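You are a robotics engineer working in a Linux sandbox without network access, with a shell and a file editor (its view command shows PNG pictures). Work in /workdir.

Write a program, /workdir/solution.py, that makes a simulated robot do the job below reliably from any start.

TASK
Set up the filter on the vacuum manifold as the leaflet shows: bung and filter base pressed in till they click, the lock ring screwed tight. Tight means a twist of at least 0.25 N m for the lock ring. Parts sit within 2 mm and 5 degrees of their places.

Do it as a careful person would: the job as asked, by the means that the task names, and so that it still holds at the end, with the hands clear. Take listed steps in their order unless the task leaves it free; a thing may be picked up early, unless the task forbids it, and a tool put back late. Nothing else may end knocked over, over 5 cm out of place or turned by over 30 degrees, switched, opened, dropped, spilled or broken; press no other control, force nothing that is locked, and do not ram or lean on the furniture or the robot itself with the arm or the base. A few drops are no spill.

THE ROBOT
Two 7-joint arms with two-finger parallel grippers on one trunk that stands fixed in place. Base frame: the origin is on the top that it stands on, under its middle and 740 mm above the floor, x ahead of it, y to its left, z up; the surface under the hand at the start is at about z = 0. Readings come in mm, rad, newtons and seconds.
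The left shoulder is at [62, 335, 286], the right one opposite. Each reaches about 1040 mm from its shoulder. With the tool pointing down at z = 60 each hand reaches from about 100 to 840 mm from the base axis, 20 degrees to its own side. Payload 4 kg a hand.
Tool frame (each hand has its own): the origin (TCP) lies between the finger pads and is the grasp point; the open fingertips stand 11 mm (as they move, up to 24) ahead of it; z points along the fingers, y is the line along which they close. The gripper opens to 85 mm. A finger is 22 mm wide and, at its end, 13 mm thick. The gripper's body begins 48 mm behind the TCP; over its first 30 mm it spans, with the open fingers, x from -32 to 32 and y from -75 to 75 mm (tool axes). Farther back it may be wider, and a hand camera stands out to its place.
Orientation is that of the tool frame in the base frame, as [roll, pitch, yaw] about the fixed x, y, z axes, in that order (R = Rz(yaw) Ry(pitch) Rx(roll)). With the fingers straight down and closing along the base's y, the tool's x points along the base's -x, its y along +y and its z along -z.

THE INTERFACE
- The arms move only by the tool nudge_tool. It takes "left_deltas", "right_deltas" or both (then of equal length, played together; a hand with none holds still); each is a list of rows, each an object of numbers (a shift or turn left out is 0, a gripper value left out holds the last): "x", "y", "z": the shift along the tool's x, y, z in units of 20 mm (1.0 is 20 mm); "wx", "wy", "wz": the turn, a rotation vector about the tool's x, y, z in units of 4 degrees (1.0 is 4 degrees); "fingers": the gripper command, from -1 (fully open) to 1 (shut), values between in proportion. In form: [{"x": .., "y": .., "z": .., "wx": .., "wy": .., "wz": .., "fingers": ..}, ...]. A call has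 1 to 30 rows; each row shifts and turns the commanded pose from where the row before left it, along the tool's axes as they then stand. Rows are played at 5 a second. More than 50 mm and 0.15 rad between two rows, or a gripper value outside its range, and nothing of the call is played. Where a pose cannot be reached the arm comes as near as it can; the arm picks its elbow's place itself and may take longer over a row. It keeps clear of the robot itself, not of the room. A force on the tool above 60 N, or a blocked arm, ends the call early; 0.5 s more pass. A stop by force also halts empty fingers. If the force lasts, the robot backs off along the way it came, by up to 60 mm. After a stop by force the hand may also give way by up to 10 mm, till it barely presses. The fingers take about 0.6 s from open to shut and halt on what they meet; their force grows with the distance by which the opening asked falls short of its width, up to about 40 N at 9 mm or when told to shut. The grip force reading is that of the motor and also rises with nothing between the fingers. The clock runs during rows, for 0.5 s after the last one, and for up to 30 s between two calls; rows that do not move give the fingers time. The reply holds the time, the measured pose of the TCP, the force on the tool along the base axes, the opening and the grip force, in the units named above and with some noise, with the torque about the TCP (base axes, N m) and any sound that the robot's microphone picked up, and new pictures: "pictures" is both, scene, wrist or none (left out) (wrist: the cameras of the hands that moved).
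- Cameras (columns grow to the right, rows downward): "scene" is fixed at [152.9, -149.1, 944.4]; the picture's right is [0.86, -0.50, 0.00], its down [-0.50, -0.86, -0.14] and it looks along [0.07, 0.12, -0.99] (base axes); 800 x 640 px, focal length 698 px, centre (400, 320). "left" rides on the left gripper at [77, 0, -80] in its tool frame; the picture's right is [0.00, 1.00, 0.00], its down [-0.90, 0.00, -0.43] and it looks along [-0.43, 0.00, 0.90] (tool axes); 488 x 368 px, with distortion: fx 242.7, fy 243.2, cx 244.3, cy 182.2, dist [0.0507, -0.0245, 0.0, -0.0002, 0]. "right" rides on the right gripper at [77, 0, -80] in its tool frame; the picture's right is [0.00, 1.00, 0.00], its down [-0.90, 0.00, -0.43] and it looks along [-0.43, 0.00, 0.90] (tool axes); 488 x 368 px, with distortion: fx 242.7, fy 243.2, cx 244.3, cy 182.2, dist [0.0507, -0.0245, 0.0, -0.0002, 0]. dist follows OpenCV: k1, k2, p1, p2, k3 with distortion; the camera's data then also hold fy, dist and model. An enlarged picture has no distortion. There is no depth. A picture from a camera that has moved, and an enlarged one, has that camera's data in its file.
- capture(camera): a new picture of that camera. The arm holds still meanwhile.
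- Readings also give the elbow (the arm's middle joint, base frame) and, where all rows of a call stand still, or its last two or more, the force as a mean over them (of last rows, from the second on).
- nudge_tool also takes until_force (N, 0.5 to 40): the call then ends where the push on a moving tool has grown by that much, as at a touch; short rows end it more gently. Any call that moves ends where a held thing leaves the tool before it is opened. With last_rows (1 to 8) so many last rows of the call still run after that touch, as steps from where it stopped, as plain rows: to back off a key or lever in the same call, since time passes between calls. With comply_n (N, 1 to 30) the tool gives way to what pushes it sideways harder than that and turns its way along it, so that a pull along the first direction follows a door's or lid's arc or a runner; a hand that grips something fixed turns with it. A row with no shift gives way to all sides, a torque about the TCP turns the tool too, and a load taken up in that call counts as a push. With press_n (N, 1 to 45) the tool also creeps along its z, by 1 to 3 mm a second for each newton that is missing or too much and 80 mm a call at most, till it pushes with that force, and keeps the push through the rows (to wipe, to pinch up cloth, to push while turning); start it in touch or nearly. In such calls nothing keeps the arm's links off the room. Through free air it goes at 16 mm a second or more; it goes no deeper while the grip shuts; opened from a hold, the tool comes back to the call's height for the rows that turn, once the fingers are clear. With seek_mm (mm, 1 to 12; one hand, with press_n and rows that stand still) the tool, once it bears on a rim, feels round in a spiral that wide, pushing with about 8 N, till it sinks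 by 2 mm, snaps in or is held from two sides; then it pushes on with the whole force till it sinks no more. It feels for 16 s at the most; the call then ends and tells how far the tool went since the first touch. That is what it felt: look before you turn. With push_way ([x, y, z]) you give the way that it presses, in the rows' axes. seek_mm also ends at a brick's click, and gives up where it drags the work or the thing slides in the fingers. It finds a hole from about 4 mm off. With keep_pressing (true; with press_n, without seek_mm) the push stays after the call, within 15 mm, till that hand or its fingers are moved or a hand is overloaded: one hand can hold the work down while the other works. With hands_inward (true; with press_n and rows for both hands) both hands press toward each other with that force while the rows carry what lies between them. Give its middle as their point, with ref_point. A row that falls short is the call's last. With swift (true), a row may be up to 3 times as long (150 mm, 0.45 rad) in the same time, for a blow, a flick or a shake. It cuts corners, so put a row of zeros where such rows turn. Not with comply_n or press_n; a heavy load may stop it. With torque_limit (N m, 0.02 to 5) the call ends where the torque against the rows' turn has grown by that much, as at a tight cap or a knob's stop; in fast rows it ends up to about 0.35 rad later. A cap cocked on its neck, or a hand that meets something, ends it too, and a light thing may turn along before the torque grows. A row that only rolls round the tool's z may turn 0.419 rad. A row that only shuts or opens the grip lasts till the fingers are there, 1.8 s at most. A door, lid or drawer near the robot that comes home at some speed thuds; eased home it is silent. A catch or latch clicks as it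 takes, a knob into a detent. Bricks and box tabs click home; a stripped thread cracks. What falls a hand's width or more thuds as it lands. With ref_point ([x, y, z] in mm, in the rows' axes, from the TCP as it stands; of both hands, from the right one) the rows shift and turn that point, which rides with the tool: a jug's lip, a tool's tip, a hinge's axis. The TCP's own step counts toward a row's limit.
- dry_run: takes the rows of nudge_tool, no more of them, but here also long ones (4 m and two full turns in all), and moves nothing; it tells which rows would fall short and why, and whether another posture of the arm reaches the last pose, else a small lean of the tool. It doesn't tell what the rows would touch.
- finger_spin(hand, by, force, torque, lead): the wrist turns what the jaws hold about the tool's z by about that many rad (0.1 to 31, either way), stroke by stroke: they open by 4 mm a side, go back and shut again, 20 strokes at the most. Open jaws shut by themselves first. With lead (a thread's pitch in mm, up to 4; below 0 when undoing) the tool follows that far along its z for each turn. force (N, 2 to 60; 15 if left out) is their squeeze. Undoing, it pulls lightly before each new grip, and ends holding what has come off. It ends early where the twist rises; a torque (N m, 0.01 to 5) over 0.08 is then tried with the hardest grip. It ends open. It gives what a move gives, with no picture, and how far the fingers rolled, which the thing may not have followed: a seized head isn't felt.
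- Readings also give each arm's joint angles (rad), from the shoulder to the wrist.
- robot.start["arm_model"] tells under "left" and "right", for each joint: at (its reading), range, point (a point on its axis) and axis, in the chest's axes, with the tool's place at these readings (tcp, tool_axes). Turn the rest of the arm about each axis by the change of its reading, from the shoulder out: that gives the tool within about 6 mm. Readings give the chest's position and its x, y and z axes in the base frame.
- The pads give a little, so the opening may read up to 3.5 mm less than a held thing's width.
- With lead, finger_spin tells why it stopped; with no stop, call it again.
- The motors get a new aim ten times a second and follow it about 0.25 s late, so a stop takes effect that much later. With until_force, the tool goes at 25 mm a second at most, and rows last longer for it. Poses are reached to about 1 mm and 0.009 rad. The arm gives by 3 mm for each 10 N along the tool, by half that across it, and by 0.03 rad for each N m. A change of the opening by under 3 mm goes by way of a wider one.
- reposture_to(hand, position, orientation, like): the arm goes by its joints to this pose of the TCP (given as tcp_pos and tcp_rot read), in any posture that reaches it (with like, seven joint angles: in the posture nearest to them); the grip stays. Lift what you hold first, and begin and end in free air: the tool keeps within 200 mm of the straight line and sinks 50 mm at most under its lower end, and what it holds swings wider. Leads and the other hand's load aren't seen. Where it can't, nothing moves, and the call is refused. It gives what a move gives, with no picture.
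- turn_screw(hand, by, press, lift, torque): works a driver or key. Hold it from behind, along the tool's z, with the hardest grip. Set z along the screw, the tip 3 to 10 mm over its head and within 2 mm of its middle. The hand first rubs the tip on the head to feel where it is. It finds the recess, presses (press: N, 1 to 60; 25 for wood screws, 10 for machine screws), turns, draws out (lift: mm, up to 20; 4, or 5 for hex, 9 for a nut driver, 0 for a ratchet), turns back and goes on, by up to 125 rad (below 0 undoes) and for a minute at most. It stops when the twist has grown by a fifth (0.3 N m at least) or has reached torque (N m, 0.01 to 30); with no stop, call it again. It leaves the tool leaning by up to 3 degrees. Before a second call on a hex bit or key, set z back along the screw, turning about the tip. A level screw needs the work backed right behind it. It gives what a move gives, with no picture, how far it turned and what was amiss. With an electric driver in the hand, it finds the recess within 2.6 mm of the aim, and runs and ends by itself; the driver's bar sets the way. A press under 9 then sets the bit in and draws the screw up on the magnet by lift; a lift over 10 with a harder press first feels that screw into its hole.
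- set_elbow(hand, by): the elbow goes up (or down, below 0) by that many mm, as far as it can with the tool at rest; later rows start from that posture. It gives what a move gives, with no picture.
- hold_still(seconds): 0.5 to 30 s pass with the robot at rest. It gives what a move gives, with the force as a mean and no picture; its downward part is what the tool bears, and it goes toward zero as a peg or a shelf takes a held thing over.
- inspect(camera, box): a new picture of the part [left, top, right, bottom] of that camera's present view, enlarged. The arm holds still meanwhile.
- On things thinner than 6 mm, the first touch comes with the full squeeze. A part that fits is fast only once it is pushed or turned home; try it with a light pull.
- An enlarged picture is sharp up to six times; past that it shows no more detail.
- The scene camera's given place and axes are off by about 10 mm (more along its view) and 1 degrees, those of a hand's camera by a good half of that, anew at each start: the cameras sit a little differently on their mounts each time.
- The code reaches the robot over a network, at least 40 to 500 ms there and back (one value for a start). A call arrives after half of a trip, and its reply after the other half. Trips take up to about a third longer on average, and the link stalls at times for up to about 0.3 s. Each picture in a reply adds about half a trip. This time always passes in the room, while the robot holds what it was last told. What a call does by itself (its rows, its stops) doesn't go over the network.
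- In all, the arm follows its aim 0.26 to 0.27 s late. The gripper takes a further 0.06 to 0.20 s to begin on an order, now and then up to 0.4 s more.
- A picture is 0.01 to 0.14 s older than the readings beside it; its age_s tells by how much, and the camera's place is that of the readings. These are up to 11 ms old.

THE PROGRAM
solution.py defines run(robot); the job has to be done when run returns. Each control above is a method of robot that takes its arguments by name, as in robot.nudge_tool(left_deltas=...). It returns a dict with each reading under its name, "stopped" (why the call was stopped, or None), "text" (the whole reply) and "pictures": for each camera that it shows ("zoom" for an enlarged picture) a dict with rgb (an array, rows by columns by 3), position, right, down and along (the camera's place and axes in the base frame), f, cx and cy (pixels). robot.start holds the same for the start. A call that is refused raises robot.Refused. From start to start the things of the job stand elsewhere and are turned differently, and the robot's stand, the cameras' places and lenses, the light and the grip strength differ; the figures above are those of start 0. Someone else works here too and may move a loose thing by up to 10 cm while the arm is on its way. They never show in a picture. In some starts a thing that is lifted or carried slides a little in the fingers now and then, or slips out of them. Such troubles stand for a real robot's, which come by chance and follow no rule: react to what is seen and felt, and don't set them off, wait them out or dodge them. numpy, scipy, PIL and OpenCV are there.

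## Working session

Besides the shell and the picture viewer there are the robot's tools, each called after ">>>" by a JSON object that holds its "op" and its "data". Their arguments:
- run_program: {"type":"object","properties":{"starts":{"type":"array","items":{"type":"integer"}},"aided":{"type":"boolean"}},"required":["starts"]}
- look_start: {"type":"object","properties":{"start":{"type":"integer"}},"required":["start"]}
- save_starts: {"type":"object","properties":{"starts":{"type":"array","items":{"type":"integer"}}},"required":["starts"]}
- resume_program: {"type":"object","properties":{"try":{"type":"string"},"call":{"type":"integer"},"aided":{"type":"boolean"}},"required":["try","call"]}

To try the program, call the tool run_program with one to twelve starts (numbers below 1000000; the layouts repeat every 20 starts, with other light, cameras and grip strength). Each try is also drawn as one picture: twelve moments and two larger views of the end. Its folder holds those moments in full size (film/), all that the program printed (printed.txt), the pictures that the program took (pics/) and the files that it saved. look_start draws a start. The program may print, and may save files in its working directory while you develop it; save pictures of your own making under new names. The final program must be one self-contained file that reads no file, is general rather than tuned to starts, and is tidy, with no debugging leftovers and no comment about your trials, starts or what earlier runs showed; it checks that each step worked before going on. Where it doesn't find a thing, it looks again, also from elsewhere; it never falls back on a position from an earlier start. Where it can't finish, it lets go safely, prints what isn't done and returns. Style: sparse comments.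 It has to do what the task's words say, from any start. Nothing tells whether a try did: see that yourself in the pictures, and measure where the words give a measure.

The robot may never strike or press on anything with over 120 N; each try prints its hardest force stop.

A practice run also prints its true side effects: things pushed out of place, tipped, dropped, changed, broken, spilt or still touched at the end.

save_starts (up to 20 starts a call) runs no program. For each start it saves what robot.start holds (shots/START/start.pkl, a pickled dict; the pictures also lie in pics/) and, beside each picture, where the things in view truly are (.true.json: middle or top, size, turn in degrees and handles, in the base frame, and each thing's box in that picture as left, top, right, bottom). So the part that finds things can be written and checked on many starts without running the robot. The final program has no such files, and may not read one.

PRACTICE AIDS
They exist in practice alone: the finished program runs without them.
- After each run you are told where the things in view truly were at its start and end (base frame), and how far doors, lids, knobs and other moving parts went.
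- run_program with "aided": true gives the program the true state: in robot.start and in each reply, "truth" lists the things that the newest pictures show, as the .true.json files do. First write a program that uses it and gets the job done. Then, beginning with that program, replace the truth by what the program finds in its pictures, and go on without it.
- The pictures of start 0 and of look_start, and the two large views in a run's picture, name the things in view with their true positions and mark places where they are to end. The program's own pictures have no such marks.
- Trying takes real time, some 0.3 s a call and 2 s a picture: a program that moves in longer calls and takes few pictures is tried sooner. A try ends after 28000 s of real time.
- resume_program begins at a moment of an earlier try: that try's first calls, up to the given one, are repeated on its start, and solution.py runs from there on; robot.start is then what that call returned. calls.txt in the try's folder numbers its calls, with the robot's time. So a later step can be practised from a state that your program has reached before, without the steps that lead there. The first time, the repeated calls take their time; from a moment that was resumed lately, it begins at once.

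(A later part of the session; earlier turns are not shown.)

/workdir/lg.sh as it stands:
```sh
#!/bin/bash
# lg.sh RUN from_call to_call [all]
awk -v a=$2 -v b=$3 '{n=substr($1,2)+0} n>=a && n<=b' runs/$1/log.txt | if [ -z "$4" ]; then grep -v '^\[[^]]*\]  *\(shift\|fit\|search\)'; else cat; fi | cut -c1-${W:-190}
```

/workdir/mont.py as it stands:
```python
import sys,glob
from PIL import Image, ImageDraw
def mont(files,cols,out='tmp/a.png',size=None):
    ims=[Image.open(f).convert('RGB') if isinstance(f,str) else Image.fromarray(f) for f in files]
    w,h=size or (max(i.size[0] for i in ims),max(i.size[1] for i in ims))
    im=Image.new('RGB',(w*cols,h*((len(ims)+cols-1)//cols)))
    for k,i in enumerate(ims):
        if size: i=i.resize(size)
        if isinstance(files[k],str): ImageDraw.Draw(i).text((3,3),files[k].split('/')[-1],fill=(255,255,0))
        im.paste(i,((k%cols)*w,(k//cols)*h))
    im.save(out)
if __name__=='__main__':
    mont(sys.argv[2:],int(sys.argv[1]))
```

>>> {"op": "run_program", "data": {"starts": [77,78,85,74,72,64,60,61,66,67,76,79]}}

```text
start 77: the program ran to its end; ended at 948 s after 412 calls; force stops 0; side effects: none; picture: runs/045_start77/film.png
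truly, at the start (base frame, mm): sintered filter disc middle [379.0, -123.0, 42.0], turned -83.0 degrees; filter funnel middle [412.0, 217.0, 43.0], turned 32.0 degrees; rubber bung middle [270.0, 211.0, 15.0], turned -73.0 degrees; filter base middle [223.0, -77.0, 36.0], turned -38.0 degrees; lock ring middle [129.0, 81.0, 11.0], turned 10.0 degrees; clear case cover middle [422.0, 465.0, 52.0], turned -90.0 degrees; filter leaflet middle [624.0, 70.0, 133.0], turned -90.0 degrees; test vial middle [295.0, 420.0, 31.0], turned -90.0 degrees; filter parts stand middle [414.0, -119.0, 19.0], turned -83.0 degrees; test vial middle [295.0, 490.0, 31.0], turned -90.0 degrees; black vial cap middle [235.0, 420.0, 7.0], turned -90.0 degrees; test vial middle [295.0, 560.0, 31.0], turned -90.0 degrees; black vial cap middle [235.0, 490.0, 7.0], turned -90.0 degrees; black vial cap middle [235.0, 560.0, 7.0], turned -90.0 degrees
truly, at the end (base frame, mm): sintered filter disc middle [350.0, 70.0, 126.0], turned -71.0 degrees; filter funnel middle [350.0, 70.0, 169.0], turned 12.0 degrees; rubber bung middle [350.0, 70.0, 63.0], turned -29.0 degrees; filter base middle [350.0, 70.0, 90.0], turned -9.0 degrees; lock ring middle [350.0, 70.0, 126.0], turned -19.0 degrees; clear case cover middle [422.0, 465.0, 52.0], turned -90.0 degrees; test vial middle [295.0, 560.0, 31.0], turned -90.0 degrees; test vial middle [295.0, 490.0, 31.0], turned -90.0 degrees; test vial middle [295.0, 420.0, 31.0], turned -90.0 degrees; black vial cap middle [235.0, 560.0, 7.0], turned -90.0 degrees; black vial cap middle [235.0, 490.0, 7.0], turned -90.0 degrees; kit leaflet middle [634.0, 740.0, 133.0], turned -90.0 degrees; test kit case middle [350.0, 740.0, 16.0], turned -90.0 degrees
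The filter is set up.
sounds ['snap', 'snap', 'pop', 'snap'] calls 412 pics 39 cpu 152 time 947.9

start 78: the program ran to its end; ended at 1653 s after 704 calls; force stops 0; side effects: none; picture: runs/045_start78/film.png
truly, at the start (base frame, mm): sintered filter disc middle [392.0, -142.0, 42.0], turned -64.0 degrees; filter funnel middle [323.0, 218.0, 43.0], turned -116.0 degrees; rubber bung middle [192.0, 190.0, 15.0], turned -56.0 degrees; filter base middle [209.0, 4.0, 36.0], turned -103.0 degrees; lock ring middle [236.0, -156.0, 11.0], turned -36.0 degrees; filter parts stand middle [423.0, -127.0, 19.0], turned -64.0 degrees; filter leaflet middle [615.0, 5.0, 133.0], turned -88.0 degrees; clear case cover middle [422.0, 465.0, 52.0], turned -90.0 degrees; test vial middle [295.0, 420.0, 31.0], turned -90.0 degrees; black vial cap middle [235.0, 420.0, 7.0], turned -90.0 degrees; test vial middle [295.0, 490.0, 31.0], turned -90.0 degrees
truly, at the end (base frame, mm): sintered filter disc middle [350.0, 70.0, 126.0], turned -82.0 degrees; filter funnel middle [350.0, 70.0, 169.0], turned -118.0 degrees; rubber bung middle [350.0, 70.0, 63.0], turned -58.0 degrees; filter base middle [350.0, 70.0, 90.0], turned -75.0 degrees; lock ring middle [350.0, 70.0, 126.0], turned -2.0 degrees; filter leaflet middle [615.0, 5.0, 133.0], turned -88.0 degrees; filter parts stand middle [423.0, -127.0, 19.0], turned -64.0 degrees; test vial middle [295.0, 420.0, 31.0], turned -90.0 degrees; clear case cover middle [422.0, 465.0, 52.0], turned -90.0 degrees; black vial cap middle [235.0, 420.0, 7.0], turned -90.0 degrees; test vial middle [295.0, 490.0, 31.0], turned -90.0 degrees; black vial cap middle [235.0, 490.0, 7.0], turned -90.0 degrees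; test vial middle [295.0, 560.0, 31.0], turned -90.0 degrees
Trouble: the bung didn't click.
Trouble: the bung didn't click.
Trouble: the bung didn't click.
Trouble: the bung didn't click.
Trouble: the bung didn't click.
Trouble: the bung didn't click.
Trouble: the bung didn't click.
Trouble: the bung didn't click.
Trouble: the bung didn't click.
Trouble: the bung didn't click.
Trouble: the bung didn't click.
Not done: the bung or the base isn't clicked in.
sounds ['pop', 'snap', 'snap', 'pop', 'snap', 'pop', 'snap', 'pop', 'snap', 'pop', 'snap', 'pop', 'snap'] calls 704 pics 40 cpu 197 time 1653.2

start 85: the program ran to its end; ended at 1144 s after 488 calls; force stops 0; side effects: none; picture: runs/045_start85/film.png
truly, at the start (base frame, mm): sintered filter disc middle [171.0, -26.0, 42.0], turned -106.0 degrees; filter funnel middle [152.0, 163.0, 43.0], turned 57.0 degrees; rubber bung middle [425.0, 283.0, 15.0], turned 164.0 degrees; filter base middle [302.0, -65.0, 36.0], turned -156.0 degrees; lock ring middle [286.0, 227.0, 11.0], turned 170.0 degrees; filter leaflet middle [462.0, -98.0, 133.0], turned -140.0 degrees; black vial cap middle [513.0, 463.0, 7.0], turned -135.0 degrees; test vial middle [555.0, 421.0, 31.0], turned -135.0 degrees; black vial cap middle [562.0, 513.0, 7.0], turned -135.0 degrees; test vial middle [605.0, 470.0, 31.0], turned -135.0 degrees; black vial cap middle [463.0, 414.0, 7.0], turned -135.0 degrees; test vial middle [506.0, 371.0, 31.0], turned -135.0 degrees; filter parts stand middle [204.0, -36.0, 19.0], turned -106.0 degrees; clear case cover middle [627.0, 313.0, 52.0], turned -135.0 degrees; test kit case middle [771.0, 559.0, 16.0], turned -135.0 degrees
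truly, at the end (base frame, mm): sintered filter disc middle [297.0, 85.0, 126.0], turned -78.0 degrees; filter funnel middle [296.0, 85.0, 169.0], turned 40.0 degrees; rubber bung middle [297.0, 85.0, 63.0], turned 156.0 degrees; filter base middle [297.0, 85.0, 90.0], turned -64.0 degrees; lock ring middle [297.0, 85.0, 126.0], turned 164.0 degrees; filter leaflet middle [462.0, -98.0, 133.0], turned -140.0 degrees; black vial cap middle [513.0, 463.0, 7.0], turned -135.0 degrees; black vial cap middle [463.0, 414.0, 7.0], turned -135.0 degrees; test vial middle [555.0, 421.0, 31.0], turned -135.0 degrees; test vial middle [506.0, 371.0, 31.0], turned -135.0 degrees; black vial cap middle [562.0, 513.0, 7.0], turned -135.0 degrees; test vial middle [605.0, 470.0, 31.0], turned -135.0 degrees
Trouble: the right arm met something.
Trouble: the right arm met something.
The filter is set up.
sounds ['snap', 'snap', 'pop', 'snap'] calls 488 pics 44 cpu 227 time 1144.0

start 74: the program ran to its end; ended at 982 s after 408 calls; force stops 0; side effects: none; picture: runs/045_start74/film.png
truly, at the start (base frame, mm): sintered filter disc middle [402.0, -129.0, 42.0], turned -77.0 degrees; filter funnel middle [177.0, 64.0, 43.0], turned -71.0 degrees; rubber bung middle [231.0, -42.0, 15.0], turned 66.0 degrees; filter base middle [251.0, 36.0, 36.0], turned 81.0 degrees; lock ring middle [416.0, 189.0, 11.0], turned -88.0 degrees; filter parts stand middle [436.0, -121.0, 19.0], turned -77.0 degrees; clear case cover middle [422.0, 465.0, 52.0], turned -90.0 degrees; filter leaflet middle [624.0, 70.0, 133.0], turned -90.0 degrees; test vial middle [295.0, 420.0, 31.0], turned -90.0 degrees; test vial middle [295.0, 490.0, 31.0], turned -90.0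 degrees; black vial cap middle [235.0, 420.0, 7.0], turned -90.0 degrees; black vial cap middle [235.0, 490.0, 7.0], turned -90.0 degrees; test vial middle [295.0, 560.0, 31.0], turned -90.0 degrees; black vial cap middle [235.0, 560.0, 7.0], turned -90.0 degrees
truly, at the end (base frame, mm): sintered filter disc middle [350.0, 70.0, 126.0], turned -75.0 degrees; filter funnel middle [349.0, 70.0, 169.0], turned -41.0 degrees; rubber bung middle [350.0, 70.0, 63.0], turned 96.0 degrees; filter base middle [350.0, 70.0, 90.0], turned 67.0 degrees; lock ring middle [350.0, 70.0, 126.0], turned -125.0 degrees; clear case cover middle [422.0, 465.0, 52.0], turned -90.0 degrees; test vial middle [295.0, 560.0, 31.0], turned -90.0 degrees; test vial middle [295.0, 490.0, 31.0], turned -90.0 degrees; test vial middle [295.0, 420.0, 31.0], turned -90.0 degrees; black vial cap middle [235.0, 560.0, 7.0], turned -90.0 degrees; black vial cap middle [235.0, 490.0, 7.0], turned -90.0 degrees; test kit case middle [350.0, 740.0, 16.0], turned -90.0 degrees; kit leaflet middle [634.0, 740.0, 133.0], turned -90.0 degrees; black vial cap middle [235.0, 420.0, 7.0], turned -90.0 degrees
The filter is set up.
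sounds ['snap', 'snap', 'pop', 'snap'] calls 408 pics 39 cpu 144 time 981.6

start 72: the program ran to its end; ended at 1018 s after 419 calls; force stops 0; side effects: none; picture: runs/045_start72/film.png
truly, at the start (base frame, mm): sintered filter disc middle [391.0, -160.0, 42.0], turned -83.0 degrees; filter funnel middle [448.0, -32.0, 43.0], turned 25.0 degrees; rubber bung middle [408.0, 184.0, 15.0], turned -110.0 degrees; filter base middle [171.0, -47.0, 36.0], turned 72.0 degrees; lock ring middle [273.0, -203.0, 11.0], turned 168.0 degrees; filter parts stand middle [426.0, -156.0, 19.0], turned -83.0 degrees; filter leaflet middle [623.0, -71.0, 133.0], turned -90.0 degrees; test vial middle [295.0, 320.0, 31.0], turned -90.0 degrees; clear case cover middle [422.0, 365.0, 52.0], turned -90.0 degrees; black vial cap middle [235.0, 320.0, 7.0], turned -90.0 degrees
truly, at the end (base frame, mm): sintered filter disc middle [350.0, -30.0, 126.0], turned -68.0 degrees; filter funnel middle [350.0, -30.0, 169.0], turned 8.0 degrees; rubber bung middle [350.0, -30.0, 63.0], turned -125.0 degrees; filter base middle [350.0, -30.0, 90.0], turned 102.0 degrees; lock ring middle [350.0, -30.0, 126.0], turned 167.0 degrees; clear case cover middle [422.0, 365.0, 52.0], turned -90.0 degrees; test vial middle [295.0, 460.0, 31.0], turned -90.0 degrees; test kit case middle [350.0, 640.0, 16.0], turned -90.0 degrees; kit leaflet middle [634.0, 640.0, 133.0], turned -90.0 degrees; test vial middle [295.0, 390.0, 31.0], turned -90.0 degrees; black vial cap middle [235.0, 460.0, 7.0], turned -90.0 degrees; test vial middle [295.0, 320.0, 31.0], turned -90.0 degrees
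The filter is set up.
sounds ['snap', 'snap', 'pop', 'snap'] calls 419 pics 39 cpu 162 time 1018.1

start 64: the program ran to its end; ended at 919 s after 406 calls; force stops 0; side effects: none; picture: runs/045_start64/film.png
truly, at the start (base frame, mm): sintered filter disc middle [283.0, -17.0, 42.0], turned -79.0 degrees; filter funnel middle [122.0, 208.0, 43.0], turned 115.0 degrees; rubber bung middle [384.0, 95.0, 15.0], turned 115.0 degrees; filter base middle [398.0, 166.0, 36.0], turned 26.0 degrees; lock ring middle [374.0, -167.0, 11.0], turned -151.0 degrees; filter leaflet middle [563.0, 139.0, 133.0], turned -92.0 degrees; filter parts stand middle [317.0, -10.0, 19.0], turned -79.0 degrees; clear case cover middle [372.0, 515.0, 52.0], turned -90.0 degrees; test vial middle [245.0, 470.0, 31.0], turned -90.0 degrees
truly, at the end (base frame, mm): sintered filter disc middle [301.0, 120.0, 126.0], turned -62.0 degrees; filter funnel middle [301.0, 120.0, 169.0], turned 100.0 degrees; rubber bung middle [300.0, 120.0, 63.0], turned 162.0 degrees; filter base middle [300.0, 120.0, 90.0], turned 13.0 degrees; lock ring middle [300.0, 120.0, 126.0], turned -174.0 degrees; clear case cover middle [372.0, 515.0, 52.0], turned -90.0 degrees; test vial middle [245.0, 540.0, 31.0], turned -90.0 degrees; test vial middle [245.0, 470.0, 31.0], turned -90.0 degrees; test vial middle [245.0, 610.0, 31.0], turned -90.0 degrees; kit leaflet middle [584.0, 790.0, 133.0], turned -90.0 degrees
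The filter is set up.
sounds ['snap', 'snap', 'pop', 'snap'] calls 406 pics 39 cpu 157 time 918.7

start 60: the program ran to its end; ended at 944 s after 417 calls; force stops 0; side effects: none; picture: runs/045_start60/film.png
truly, at the start (base frame, mm): sintered filter disc middle [395.0, -166.0, 42.0], turned -74.0 degrees; filter funnel middle [373.0, 174.0, 43.0], turned -150.0 degrees; rubber bung middle [423.0, -4.0, 15.0], turned -34.0 degrees; filter base middle [297.0, -256.0, 36.0], turned -77.0 degrees; lock ring middle [220.0, 44.0, 11.0], turned 55.0 degrees; filter parts stand middle [428.0, -156.0, 19.0], turned -74.0 degrees; filter leaflet middle [624.0, -30.0, 133.0], turned -90.0 degrees; clear case cover middle [422.0, 365.0, 52.0], turned -90.0 degrees; test vial middle [295.0, 320.0, 31.0], turned -90.0 degrees; test vial middle [295.0, 390.0, 31.0], turned -90.0 degrees; black vial cap middle [235.0, 320.0, 7.0], turned -90.0 degrees
truly, at the end (base frame, mm): sintered filter disc middle [350.0, -30.0, 126.0], turned -45.0 degrees; filter funnel middle [350.0, -30.0, 169.0], turned -169.0 degrees; rubber bung middle [350.0, -30.0, 63.0], turned -140.0 degrees; filter base middle [350.0, -30.0, 90.0], turned -62.0 degrees; lock ring middle [350.0, -30.0, 126.0], turned 18.0 degrees; clear case cover middle [422.0, 365.0, 52.0], turned -90.0 degrees; test vial middle [295.0, 460.0, 31.0], turned -90.0 degrees; kit leaflet middle [634.0, 640.0, 133.0], turned -90.0 degrees; test kit case middle [350.0, 640.0, 16.0], turned -90.0 degrees; test vial middle [295.0, 390.0, 31.0], turned -90.0 degrees; black vial cap middle [235.0, 460.0, 7.0], turned -90.0 degrees
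The filter is set up.
sounds ['snap', 'snap', 'pop', 'snap'] calls 417 pics 39 cpu 161 time 944.2

start 61: the program ran to its end; ended at 1009 s after 409 calls; force stops 0; side effects: none; picture: runs/045_start61/film.png
truly, at the start (base frame, mm): sintered filter disc middle [296.0, -148.0, 42.0], turned -85.0 degrees; filter funnel middle [392.0, 242.0, 43.0], turned 103.0 degrees; rubber bung middle [252.0, -29.0, 15.0], turned -166.0 degrees; filter base middle [114.0, 53.0, 36.0], turned -45.0 degrees; lock ring middle [102.0, -47.0, 11.0], turned 85.0 degrees; filter leaflet middle [575.0, -10.0, 133.0], turned -82.0 degrees; filter parts stand middle [331.0, -145.0, 19.0], turned -85.0 degrees; clear case cover middle [422.0, 465.0, 52.0], turned -90.0 degrees; test vial middle [295.0, 420.0, 31.0], turned -90.0 degrees; black vial cap middle [235.0, 420.0, 7.0], turned -90.0 degrees; test vial middle [295.0, 490.0, 31.0], turned -90.0 degrees; black vial cap middle [235.0, 490.0, 7.0], turned -90.0 degrees
truly, at the end (base frame, mm): sintered filter disc middle [350.0, 70.0, 126.0], turned -54.0 degrees; filter funnel middle [350.0, 69.0, 169.0], turned 88.0 degrees; rubber bung middle [350.0, 70.0, 63.0], turned -74.0 degrees; filter base middle [350.0, 70.0, 90.0], turned -59.0 degrees; lock ring middle [350.0, 70.0, 126.0], turned 117.0 degrees; clear case cover middle [422.0, 465.0, 52.0], turned -90.0 degrees; test vial middle [295.0, 560.0, 31.0], turned -90.0 degrees; test vial middle [295.0, 490.0, 31.0], turned -90.0 degrees; test vial middle [295.0, 420.0, 31.0], turned -90.0 degrees; black vial cap middle [235.0, 560.0, 7.0], turned -90.0 degrees; black vial cap middle [235.0, 490.0, 7.0], turned -90.0 degrees; kit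 leaflet middle [634.0, 740.0, 133.0], turned -90.0 degrees; test kit case middle [350.0, 740.0, 16.0], turned -90.0 degrees; black vial cap middle [235.0, 420.0, 7.0], turned -90.0 degrees
The filter is set up.
sounds ['snap', 'snap', 'pop', 'snap'] calls 409 pics 39 cpu 150 time 1008.5

start 66: the program ran to its end; ended at 984 s after 420 calls; force stops 0; side effects: none; picture: runs/045_start66/film.png
truly, at the start (base frame, mm): sintered filter disc middle [203.0, -233.0, 42.0], turned -72.0 degrees; filter funnel middle [54.0, 109.0, 43.0], turned -128.0 degrees; rubber bung middle [262.0, 192.0, 15.0], turned -25.0 degrees; filter base middle [347.0, -103.0, 36.0], turned 136.0 degrees; lock ring middle [346.0, 44.0, 11.0], turned 25.0 degrees; filter leaflet middle [514.0, 8.0, 133.0], turned -89.0 degrees; clear case cover middle [322.0, 365.0, 52.0], turned -90.0 degrees; filter parts stand middle [236.0, -222.0, 19.0], turned -72.0 degrees; test vial middle [195.0, 320.0, 31.0], turned -90.0 degrees; test vial middle [195.0, 390.0, 31.0], turned -90.0 degrees
truly, at the end (base frame, mm): sintered filter disc middle [250.0, -30.0, 126.0], turned -58.0 degrees; filter funnel middle [250.0, -29.0, 169.0], turned -145.0 degrees; rubber bung middle [250.0, -30.0, 63.0], turned 56.0 degrees; filter base middle [250.0, -30.0, 90.0], turned 149.0 degrees; lock ring middle [250.0, -30.0, 126.0], turned -1.0 degrees; kit leaflet middle [534.0, 640.0, 133.0], turned -90.0 degrees; clear case cover middle [322.0, 365.0, 52.0], turned -90.0 degrees; test kit case middle [250.0, 640.0, 16.0], turned -90.0 degrees; test vial middle [195.0, 460.0, 31.0], turned -90.0 degrees
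Trouble: the bung isn't where it seemed to be.
The filter is set up.
sounds ['snap', 'snap', 'pop', 'snap'] calls 420 pics 42 cpu 191 time 983.5

start 67: the program ran to its end; ended at 933 s after 418 calls; force stops 0; side effects: none; picture: runs/045_start67/film.png
truly, at the start (base frame, mm): sintered filter disc middle [297.0, -131.0, 42.0], turned -96.0 degrees; filter funnel middle [257.0, 187.0, 43.0], turned -166.0 degrees; rubber bung middle [212.0, 5.0, 15.0], turned 126.0 degrees; filter base middle [287.0, 65.0, 36.0], turned 90.0 degrees; lock ring middle [463.0, -56.0, 11.0], turned 102.0 degrees; filter parts stand middle [331.0, -135.0, 19.0], turned -96.0 degrees; filter leaflet middle [620.0, 22.0, 133.0], turned -92.0 degrees; clear case cover middle [422.0, 465.0, 52.0], turned -90.0 degrees; test vial middle [295.0, 420.0, 31.0], turned -90.0 degrees
truly, at the end (base frame, mm): sintered filter disc middle [350.0, 70.0, 126.0], turned -69.0 degrees; filter funnel middle [350.0, 70.0, 169.0], turned 175.0 degrees; rubber bung middle [350.0, 70.0, 63.0], turned 49.0 degrees; filter base middle [350.0, 70.0, 90.0], turned 73.0 degrees; lock ring middle [350.0, 70.0, 126.0], turned 106.0 degrees; clear case cover middle [422.0, 465.0, 52.0], turned -90.0 degrees; test vial middle [295.0, 560.0, 31.0], turned -90.0 degrees; test vial middle [295.0, 490.0, 31.0], turned -90.0 degrees; test vial middle [295.0, 420.0, 31.0], turned -90.0 degrees; black vial cap middle [235.0, 560.0, 7.0], turned -90.0 degrees; black vial cap middle [235.0, 490.0, 7.0], turned -90.0 degrees; kit leaflet middle [634.0, 740.0, 133.0], turned -90.0 degrees; test kit case middle [350.0, 740.0, 16.0], turned -90.0 degrees
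The filter is set up.
sounds ['snap', 'snap', 'pop', 'snap'] calls 418 pics 39 cpu 153 time 933.2

start 76: the program ran to its end; ended at 1297 s after 214 calls; force stops 0; side effects: none; picture: runs/045_start76/film.png
truly, at the start (base frame, mm): sintered filter disc middle [312.0, -151.0, 42.0], turned -64.0 degrees; filter funnel middle [344.0, 217.0, 43.0], turned -66.0 degrees; rubber bung middle [208.0, 183.0, 15.0], turned -78.0 degrees; filter base middle [246.0, 10.0, 36.0], turned -27.0 degrees; lock ring middle [428.0, 13.0, 11.0], turned 68.0 degrees; filter leaflet middle [588.0, 73.0, 133.0], turned -91.0 degrees; clear case cover middle [422.0, 465.0, 52.0], turned -90.0 degrees; test vial middle [295.0, 420.0, 31.0], turned -90.0 degrees; filter parts stand middle [343.0, -136.0, 19.0], turned -64.0 degrees; test vial middle [295.0, 490.0, 31.0], turned -90.0 degrees; black vial cap middle [235.0, 420.0, 7.0], turned -90.0 degrees; black vial cap middle [235.0, 490.0, 7.0], turned -90.0 degrees; test vial middle [295.0, 560.0, 31.0], turned -90.0 degrees
truly, at the end (base frame, mm): sintered filter disc middle [312.0, -151.0, 42.0], turned -64.0 degrees; filter funnel middle [344.0, 217.0, 43.0], turned -66.0 degrees; rubber bung middle [350.0, 70.0, 63.0], turned -30.0 degrees; filter base middle [317.0, 42.0, 39.0], turned 10.0 degrees; lock ring middle [428.0, 13.0, 11.0], turned 68.0 degrees; clear case cover middle [422.0, 465.0, 52.0], turned -90.0 degrees; test vial middle [295.0, 420.0, 31.0], turned -90.0 degrees; black vial cap middle [235.0, 420.0, 7.0], turned -90.0 degrees; filter leaflet middle [588.0, 73.0, 133.0], turned -91.0 degrees; filter parts stand middle [343.0, -136.0, 19.0], turned -64.0 degrees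; kit leaflet middle [634.0, 740.0, 133.0], turned -90.0 degrees
Trouble: the base doesn't sit right.
Trouble: the right hand didn't get there.
Trouble: the base can't be reached.
Trouble: the right arm met something.
Trouble: the base can't be reached.
Trouble: the base isn't where it seemed to be.
Trouble: the base isn't where it seemed to be.
Trouble: the base can't be reached.
Trouble: the base isn't where it seemed to be.
Trouble: the base can't be reached.
Trouble: the base isn't where it seemed to be.
Not done: the base isn't on; the disc isn't on; the funnel isn't on; the ring isn't on; the ring isn't tight; the bung or the base isn't clicked in.
sounds ['snap', 'thud'] calls 214 pics 73 cpu 1214 time 1295.8

start 79: the program ran to its end; ended at 1033 s after 419 calls; force stops 0; side effects: none; picture: runs/045_start79/film.png
truly, at the start (base frame, mm): sintered filter disc middle [241.0, -141.0, 42.0], turned -84.0 degrees; filter funnel middle [213.0, 33.0, 43.0], turned 97.0 degrees; rubber bung middle [219.0, 127.0, 15.0], turned -23.0 degrees; filter base middle [395.0, 105.0, 36.0], turned 77.0 degrees; lock ring middle [120.0, 19.0, 11.0], turned 73.0 degrees; filter leaflet middle [565.0, -5.0, 133.0], turned -88.0 degrees; clear case cover middle [372.0, 415.0, 52.0], turned -90.0 degrees; filter parts stand middle [275.0, -137.0, 19.0], turned -84.0 degrees; test vial middle [245.0, 370.0, 31.0], turned -90.0 degrees; test vial middle [245.0, 440.0, 31.0], turned -90.0 degrees; black vial cap middle [185.0, 370.0, 7.0], turned -90.0 degrees; black vial cap middle [185.0, 440.0, 7.0], turned -90.0 degrees
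truly, at the end (base frame, mm): sintered filter disc middle [300.0, 20.0, 126.0], turned -64.0 degrees; filter funnel middle [301.0, 20.0, 169.0], turned 82.0 degrees; rubber bung middle [300.0, 20.0, 63.0], turned -52.0 degrees; filter base middle [300.0, 20.0, 90.0], turned 67.0 degrees; lock ring middle [300.0, 20.0, 126.0], turned 79.0 degrees; clear case cover middle [372.0, 415.0, 52.0], turned -90.0 degrees; kit leaflet middle [584.0, 690.0, 133.0], turned -90.0 degrees; test vial middle [245.0, 510.0, 31.0], turned -90.0 degrees; test vial middle [245.0, 440.0, 31.0], turned -90.0 degrees; test kit case middle [300.0, 690.0, 16.0], turned -90.0 degrees; test vial middle [245.0, 370.0, 31.0], turned -90.0 degrees
Trouble: the base slipped out of the fingers.
The filter is set up.
sounds ['snap', 'snap', 'pop', 'snap'] calls 419 pics 42 cpu 178 time 1033.3
```

```bash
cd /workdir; grep -c leant runs/045_*/log.txt | tr '\n' ' '; echo; grep -n "heard" runs/045_start78/log.txt | cut -c1-120; W=170 ./lg.sh 045_start78 40 70 all | grep -v "fit\|search" | head -50
```

```text
runs/045_start60/log.txt:0 runs/045_start61/log.txt:0 runs/045_start64/log.txt:0 runs/045_start66/log.txt:0 runs/045_start67/log.txt:0 runs/045_start72/log.txt:0 runs/045_start74/log.txt:0 runs/045_start76/log.txt:0 runs/045_start77/log.txt:0 runs/045_start78/log.txt:0 runs/045_start79/log.txt:0 runs/045_start85/log.txt:3 
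107:[63 196s cpu72]    ! ['heard: pop']
115:[73 216s cpu72]    ! ['heard: snap', "stopped in row 10 (right hand): the force on the tool changed by as much as wa
170:[112 310s cpu92]    ! ['heard: snap, pop']
472:[424 1047s cpu163]    ! ['heard: snap']
482:[431 1059s cpu163]    ! ['heard: pop']
484:[432 1061s cpu163]    ! ['heard: snap', "stopped in row 5 (left hand): the force on the tool changed by as much as w
656:[588 1408s cpu184]    ! ['heard: pop']
660:[590 1411s cpu184]    ! ['heard: snap']
685:[612 1460s cpu188]    ! ['heard: pop']
687:[613 1462s cpu188]    ! ['heard: snap', "stopped in row 3 (right hand): the force on the tool changed by as much as 
776:[689 1628s cpu197]    ! ['heard: pop']
778:[690 1630s cpu197]    ! ['heard: snap', "stopped in row 5 (left hand): the force on the tool changed by as much as w
[41 154s cpu70]   fingers right 0 -> 34.2 28.6 at [192.1 190.7  43.5] F [0.1  0.3  0.07] 0.0s
[43 158s cpu70] put_on right
[43 158s cpu71]   plan right [350.  70. 154.] h30 t0 way [154] from q [ 0.9   0.9  -0.81  1.44  0.69  1.09 -1.31] 1.1s
[46 163s cpu72]   gauge bung foot [-0.07 -0.   43.5 ] -> [-0.23 -0.34 43.55] turned 0.2
[52 176s cpu72]    ! ["stopped in row 14 (right hand): the force on the tool changed by as much as was asked; the commanded pose now lies on the row's line, as far along 
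[52 176s cpu72]      shift [  0.   0. -12.] -> [350.4  70.5 101.5] [-1.33 -1.6   0.49] STOP
[53 177s cpu72]      shift [-0.35 -0.43 -0.7 ] -> [350.3  70.4 100.3] [ 0.2  -0.25 -0.15] 
[54 179s cpu72]    ! ["stopped in row 4 (right hand): the force on the tool changed by as much as was asked; the commanded pose now lies on the row's line, as far along a
[54 179s cpu72]      shift [ 0.   -0.   -9.75] -> [349.6  70.5  98.4] [ 0.1  0.  -0.9] STOP
[55 181s cpu72]      shift [ 0.  -0.  -0.7] -> [350.   70.4  97.6] [ 0.16 -0.83  0.09] 
[56 183s cpu72]    ! ["stopped in row 9 (right hand): the force on the tool changed by as much as was asked; the commanded pose now lies on the row's line, as far along a
[56 183s cpu72]      shift [ 0.02 -0.24 -7.05] -> [349.5  69.8  92.7] [-0.7  0.1  0.5] STOP
[57 185s cpu72]      shift [-0.19 -0.   -0.7 ] -> [349.6  69.9  92.5] [ 0.34 -0.24  1.8 ] 
[58 186s cpu72]      shift [ 0.  -0.  -0.7] -> [349.6  69.9  92.4] [-0.07  0.06  2.75] 
[59 188s cpu72]      shift [-0.  -0.  -0.7] -> [350.   69.9  91.4] [0.25 0.06 2.68] 
[60 190s cpu72]      shift [ 0.  -0.  -0.7] -> [350.   69.9  91.4] [-0.27 -0.43  4.75] 
[61 191s cpu72]      shift [-0.09 -0.14 -0.7 ] -> [350.   69.9  91.4] [ 0.61 -2.29  6.66] 
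[62 193s cpu72]      shift [ 0.14 -0.6  -0.7 ] -> [349.9  69.9  91.4] [ 0.65 -0.46  8.22] 
[62 193s cpu72]   sink push 8.4 at [349.9  69.9  91.4] over 4.3 F [ 0.65 -0.46  8.22] foot-axis [-0.16  0.3  47.85] 0.1s
[63 196s cpu72]    ! ['heard: pop']
[65 198s cpu72]   gauge bung foot [-0.23 -0.34 43.55] -> [-0.43 -0.41 43.73] turned 0.2
```

```bash
cd /workdir; W=185 ./lg.sh 045_start76 66 135 all | grep -v "search \(stand\|disc\|funnel\|ring\)\|fit \(stand\|disc\|funnel\|ring\)" | head -120
```

```text
[67 215s cpu78]    fit base 0.82 [246.78   9.85  36.  ] moved [-1.16 -0.62  0.  ] tilt 0.0 
[67 215s cpu79]    search base 0.82 [246.79   9.86  36.  ] tilt 0 1.0s 
[67 215s cpu79]    search base 0.22 [321.46   8.47  42.  ] tilt 180 0.8s 
[67 215s cpu80]   noticed ['base', 'disc']
[67 215s cpu82]   plan left [247.  10. 120.] h-30 t0 way [120] from q [ 0.63  0.25 -0.5   1.81  0.13  1.12 -0.92] 1.2s
[69 223s cpu82]    fit base 0.82 [246.72   9.78  36.  ] moved [-0.07 -0.08  0.  ] tilt 0.0 
[69 223s cpu82]    fit base 0.87 [246.94   9.65  36.61] moved [ 0.22 -0.13  0.61] tilt 0.2 
[69 223s cpu82]    fit base 0.88 [246.94   9.65  36.62] moved [ 0.   -0.    0.01] tilt 0.2 
[74 234s cpu82]   fingers left 0 -> 47.1 30.6 at [245.8   9.8  71.8] F [-0.03  0.    0.08] 0.0s
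[76 237s cpu82] put_on left
[76 237s cpu83]   plan left [349.  70. 195.] h-15 t0 way [195, 195, 195] from q [ 0.69  0.45 -0.47  2.01  0.3   0.75 -0.81] 0.7s
[77 241s cpu83]    ! ['heard: thud', 'stopped in row 11 (left hand): the held thing left the tool; the commanded pose is now the measured one']
[78 243s cpu83]   fingers left 59 -> 58.9 0.1 at [348.6  71.9 193.6] F [-0.02  0.   -0.09] 0.0s
[78 243s cpu83] FAILED in put_on the base doesn't sit right
[78 243s cpu83] === step; stack ['bung'] ['snap', 'thud']
[78 243s cpu83]   plan left [400. 540. 410.] h0 t0 way [410] from q [ 0.41  0.35 -0.41  1.86  0.16  0.96 -0.63] 0.5s
[80 248s cpu86]    search base 0.28 [337.23 212.15  36.  ] tilt 180 1.6s 
[80 248s cpu87]    search base 0.36 [319.39  40.66  42.  ] tilt 180 0.8s 
[80 248s cpu88]    search base 0.28 [ 294.2  -138.29   66.  ] tilt 0 1.0s 
[80 248s cpu105]    search base 0.51 [  72.71 -352.16   23.45] tilt 90 15.7s 
[80 248s cpu107]    search base 0.35 [313.05  43.7   29.45] tilt 90 2.2s 
[80 248s cpu110]    search base 0.34 [ 310.73 -140.71   53.45] tilt 90 2.8s 
[80 248s cpu111]    search base 0.26 [335.05  47.99  77.45] tilt 90 1.3s 
[80 248s cpu112]    search base 0.25 [339.96  49.07 101.45] tilt 90 1.3s 
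[80 248s cpu113]   noticed ['stand', 'base', 'disc', 'funnel', 'ring']
[80 248s cpu113] take base
[80 248s cpu113] FAILED in plan there is no free way for the hand
[80 248s cpu115]   plan right [  73. -352.  250.] h15 t0 way [250] from q [-1.34  0.49 -1.4   1.26  0.5   1.77  0.07] 1.6s
[81 285s cpu115]    ! ["right hand out of reach, approached as far as the arm can: row 12 (row 12: the arm would meet the robot's body; short by 19.0 mm and 0.017 rad)"]
[81 285s cpu115] FAILED in take the right hand didn't get there
[81 285s cpu115] === step; stack ['bung'] ['snap', 'thud']
[81 285s cpu115]   plan right [ 400. -540.  410.] h0 t0 way [410] from q [-0.14 -0.56  0.19  2.3   0.11  1.4   0.5 ] 0.5s
[83 290s cpu116]    fit base 0.50 [  72.64 -351.84   23.45] moved [-0.07  0.31 -0.  ] tilt 90.0 
[83 290s cpu118]    search base 0.28 [337.58 212.09  36.  ] tilt 180 1.9s 
[83 290s cpu119]    search base 0.36 [319.34  40.67  42.  ] tilt 180 1.0s 
[83 290s cpu120]    search base 0.29 [ 294.31 -138.29   66.  ] tilt 0 1.0s 
[83 290s cpu137]    search base 0.50 [  72.51 -349.96   23.45] tilt 90 14.9s 
[83 290s cpu139]    search base 0.32 [313.4   43.17  29.45] tilt 90 2.0s 
[83 290s cpu141]    search base 0.34 [ 309.11 -136.44   53.45] tilt 90 2.6s 
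[83 290s cpu143]    search base 0.26 [335.    48.04  77.45] tilt 90 1.4s 
[83 290s cpu144]    search base 0.25 [340.07  49.11 101.45] tilt 90 1.3s 
[83 290s cpu145]   noticed ['stand', 'base', 'disc', 'funnel', 'ring']
[83 290s cpu145] take base
[83 290s cpu145] FAILED in plan there is no free way for the hand
[83 290s cpu146]   plan right [ 159. -373.  250.] h-15 t0 way [411, 270, 250] from q [-0.21  0.21  0.46  1.3  -0.1   1.66  0.66] 1.7s
[85 324s cpu156]    search base 0.40 [  37.23 -302.88   23.45] tilt 90 7.3s 
[85 324s cpu156]   noticed ['base']
[85 324s cpu156] FAILED in plan there is no free way for the hand
[85 324s cpu156]   plan right [ 400. -540.  410.] h0 t0 way [410, 410, 410] from q [-0.15 -0.47  0.14  2.38  0.07  1.24 -0.01] 0.8s
[86 339s cpu157] FAILED in plan there is no free way for the hand
[86 339s cpu157] FAILED in take the fingers have no room at the base
[86 339s cpu157] make_room base
[86 339s cpu157] FAILED in make_room the base can't be reached
[86 339s cpu157] === step; stack ['bung'] ['snap', 'thud']
[87 339s cpu160]    search base 0.27 [337.27 212.23  36.  ] tilt 180 2.1s 
[87 339s cpu161]    search base 0.36 [319.29  40.64  42.  ] tilt 180 1.0s 
[87 339s cpu162]    search base 0.29 [ 294.4  -138.25   66.  ] tilt 0 0.9s 
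[87 339s cpu178]    search base 0.50 [  72.61 -351.75   23.45] tilt 90 14.7s 
[87 339s cpu180]    search base 0.26 [320.91  25.94  29.45] tilt 90 2.3s 
[87 339s cpu183]    search base 0.34 [ 309.11 -136.47   53.45] tilt 90 2.8s 
[87 339s cpu185]    search base 0.26 [335.18  47.84  77.45] tilt 90 1.5s 
[87 339s cpu186]    search base 0.24 [340.08  49.03 101.45] tilt 90 1.5s 
[87 339s cpu187]   noticed ['stand', 'base', 'disc', 'funnel', 'ring']
[87 339s cpu187] take base
[87 339s cpu187] FAILED in plan there is no free way for the hand
[87 339s cpu189]   plan right [ 151. -397.  250.] h-30 t0 way [411, 340, 250] from q [-0.2   0.2   0.47  1.31 -0.1   1.64  0.65] 2.1s
[89 374s cpu198]    search base 0.44 [ -25.44 -224.08   23.45] tilt 90 7.2s 
[89 374s cpu198]   noticed ['base']
[89 374s cpu201]   plan right [  -4. -204.   95.] h43 t-45 way [270, 270, 95] from q [-0.18 -0.48  0.23  2.37  0.12  1.25 -0.17] 2.7s
[90 387s cpu201]    ! ["right hand out of reach, approached as far as the arm can: row 4 (row 4: the arm would meet the robot's body; short by 11.0 mm and 0.052 rad)", "stopped in row 4
[91 390s cpu201] FAILED in take the right arm met something
[91 390s cpu201] === step; stack ['bung'] ['snap', 'thud']
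[91 390s cpu201]   plan right [ 400. -540.  410.] h30 t0 way [410] from q [-0.18 -0.5   0.21  2.31  0.11  1.32 -0.17] 0.8s
[93 394s cpu204]    search base 0.29 [337.61 211.94  36.  ] tilt 180 1.8s 
[93 394s cpu205]    search base 0.36 [319.38  40.63  42.  ] tilt 180 0.9s 
[93 394s cpu206]    search base 0.28 [ 294.33 -138.35   66.  ] tilt 0 0.9s 
[93 394s cpu222]    search base 0.50 [  72.49 -349.44   23.45] tilt 90 14.4s 
[93 394s cpu224]    search base 0.32 [313.22  43.03  29.45] tilt 90 1.9s 
[93 394s cpu226]    search base 0.35 [ 309.07 -136.49   53.45] tilt 90 2.2s 
[93 394s cpu227]    search base 0.25 [326.44  83.81  77.45] tilt 90 0.9s 
[93 394s cpu228]    search base 0.24 [340.01  49.15 101.45] tilt 90 1.0s 
[93 394s cpu228]   noticed ['stand', 'base', 'disc', 'funnel', 'ring']
[93 394s cpu228] take base
[93 394s cpu229] FAILED in plan there is no free way for the hand
[93 394s cpu230]   plan right [ 136. -286.  250.] h45 t0 way [409, 340, 250] from q [-0.11  0.22  0.59  1.31 -0.12  1.64  1.2 ] 1.3s
[95 429s cpu236]    search base 0.44 [  12.8  -337.86   23.45] tilt 90 4.2s 
[95 429s cpu236]   noticed ['base']
[95 429s cpu236] FAILED in plan there is no free way for the hand
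[95 429s cpu236]   plan right [ 400. -540.  410.] h30 t0 way [410, 410, 410] from q [ 0.71 -0.55  0.09  2.39  0.04  1.29  0.15] 0.8s
[96 442s cpu237] FAILED in plan there is no free way for the hand
[96 442s cpu237] FAILED in take the fingers have no room at the base
[96 442s cpu237] make_room base
[96 442s cpu237] FAILED in make_room the base can't be reached
[96 442s cpu237] === step; stack ['bung'] ['snap', 'thud']
[97 442s cpu239]    search base 0.29 [337.5  212.02  36.  ] tilt 180 1.8s 
[97 442s cpu240]    search base 0.36 [319.31  40.64  42.  ] tilt 180 0.9s 
[97 442s cpu241]    search base 0.29 [ 294.35 -138.32   66.  ] tilt 0 0.9s 
[97 442s cpu257]    search base 0.50 [  72.51 -350.04   23.45] tilt 90 14.3s 
[97 442s cpu259]    search base 0.33 [312.92  43.46  29.45] tilt 90 2.1s 
[97 442s cpu261]    search base 0.34 [ 309.13 -136.57   53.45] tilt 90 2.5s 
[97 442s cpu263]    search base 0.26 [334.82  48.06  77.45] tilt 90 1.5s 
[97 442s cpu264]    search base 0.22 [333.68  51.44 101.45] tilt 90 1.2s 
[97 442s cpu265]   noticed ['stand', 'disc', 'funnel', 'ring']
[97 442s cpu269]    search base 0.24 [347.68 220.56  36.  ] tilt 0 3.9s 
[97 442s cpu270]    search base 0.48 [324.   36.9  42. ] tilt 0 0.8s 
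[97 442s cpu270]    search base 0.29 [ 293.91 -138.19   66.  ] tilt 0 0.8s 
[97 442s cpu325]    search base 0.50 [  71.66 -338.66   23.45] tilt 90 52.7s 
[97 442s cpu327]    search base 0.27 [315.08  46.47  29.45] tilt 90 2.0s 
[97 442s cpu329]    search base 0.34 [ 309.11 -136.56   53.45] tilt 90 2.6s 
[97 442s cpu331]    search base 0.25 [326.53  83.88  77.45] tilt 90 1.5s 
[97 442s cpu332]    search base 0.22 [323.91  72.58 101.45] tilt 90 1.4s 
[97 442s cpu332]   noticed []
[97 442s cpu332] take base
[97 442s cpu334]   plan left [340.  10. 290.] h-90 t0 way [290] from q [-0.46  0.21  0.13  1.29 -0.03  1.65  0.59] 1.9s
[99 478s cpu338]    search base 0.33 [319.61  35.68  42.  ] tilt 0 1.0s 
[99 478s cpu348]    search base 0.26 [302.44  43.43  23.45] tilt 90 7.1s 
[99 478s cpu350]    search base 0.29 [318.49  62.98  29.45] tilt 90 2.4s 
[99 478s cpu352]    search base 0.25 [ 379.21 -118.72   53.45] tilt 90 1.9s 
[99 478s cpu354]    search base 0.21 [332.68  50.18  77.45] tilt 90 1.5s 
[99 478s cpu355]   noticed ['ring']
```

```bash
cd /workdir; ls runs/045_start76/v0[01]*.jpg | tail -45 | xargs -n1 basename | tr '\n' ' '; python3 -c "
from mont import mont
mont(['runs/045_start76/v00%s.jpg'%s for s in ('80_notice','85_notice','89_notice','99_notice')],2,size=(700,540))"; W=260 ./lg.sh 045_start76 89 91
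```

```text
v0083_notice.jpg v0085_notice.jpg v0087_notice.jpg v0089_notice.jpg v0093_notice.jpg v0095_notice.jpg v0097_notice.jpg v0099_notice.jpg v0101_notice.jpg v0104_notice.jpg v0109_notice.jpg v0113_base.jpg v0117_notice.jpg v0119_notice.jpg v0121_base.jpg v0123_notice.jpg v0125_notice.jpg v0127_notice.jpg v0132_notice.jpg v0135_notice.jpg v0137_notice.jpg v0140_notice.jpg v0143_notice.jpg v0145_notice.jpg v0147_notice.jpg v0149_notice.jpg v0152_notice.jpg v0155_notice.jpg v0157_notice.jpg v0159_base.jpg v0161_notice.jpg v0163_notice.jpg v0165_notice.jpg v0168_notice.jpg v0171_notice.jpg v0173_notice.jpg v0176_notice.jpg v0178_notice.jpg v0180_notice.jpg v0184_notice.jpg v0187_notice.jpg v0190_notice.jpg v0192_notice.jpg v0195_notice.jpg v0198_notice.jpg [89 374s cpu198]   noticed ['base']
[89 374s cpu201]   plan right [  -4. -204.   95.] h43 t-45 way [270, 270, 95] from q [-0.18 -0.48  0.23  2.37  0.12  1.25 -0.17] 2.7s
[90 387s cpu201]    ! ["right hand out of reach, approached as far as the arm can: row 4 (row 4: the arm would meet the robot's body; short by 11.0 mm and 0.052 rad)", "stopped in row 4 (right hand): the arm was blocked (arm near the robot's body); the command
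[91 390s cpu201] FAILED in take the right arm met something
[91 390s cpu201] === step; stack ['bung'] ['snap', 'thud']
[91 390s cpu201]   plan right [ 400. -540.  410.] h30 t0 way [410] from q [-0.18 -0.5   0.21  2.31  0.11  1.32 -0.17] 0.8s
```

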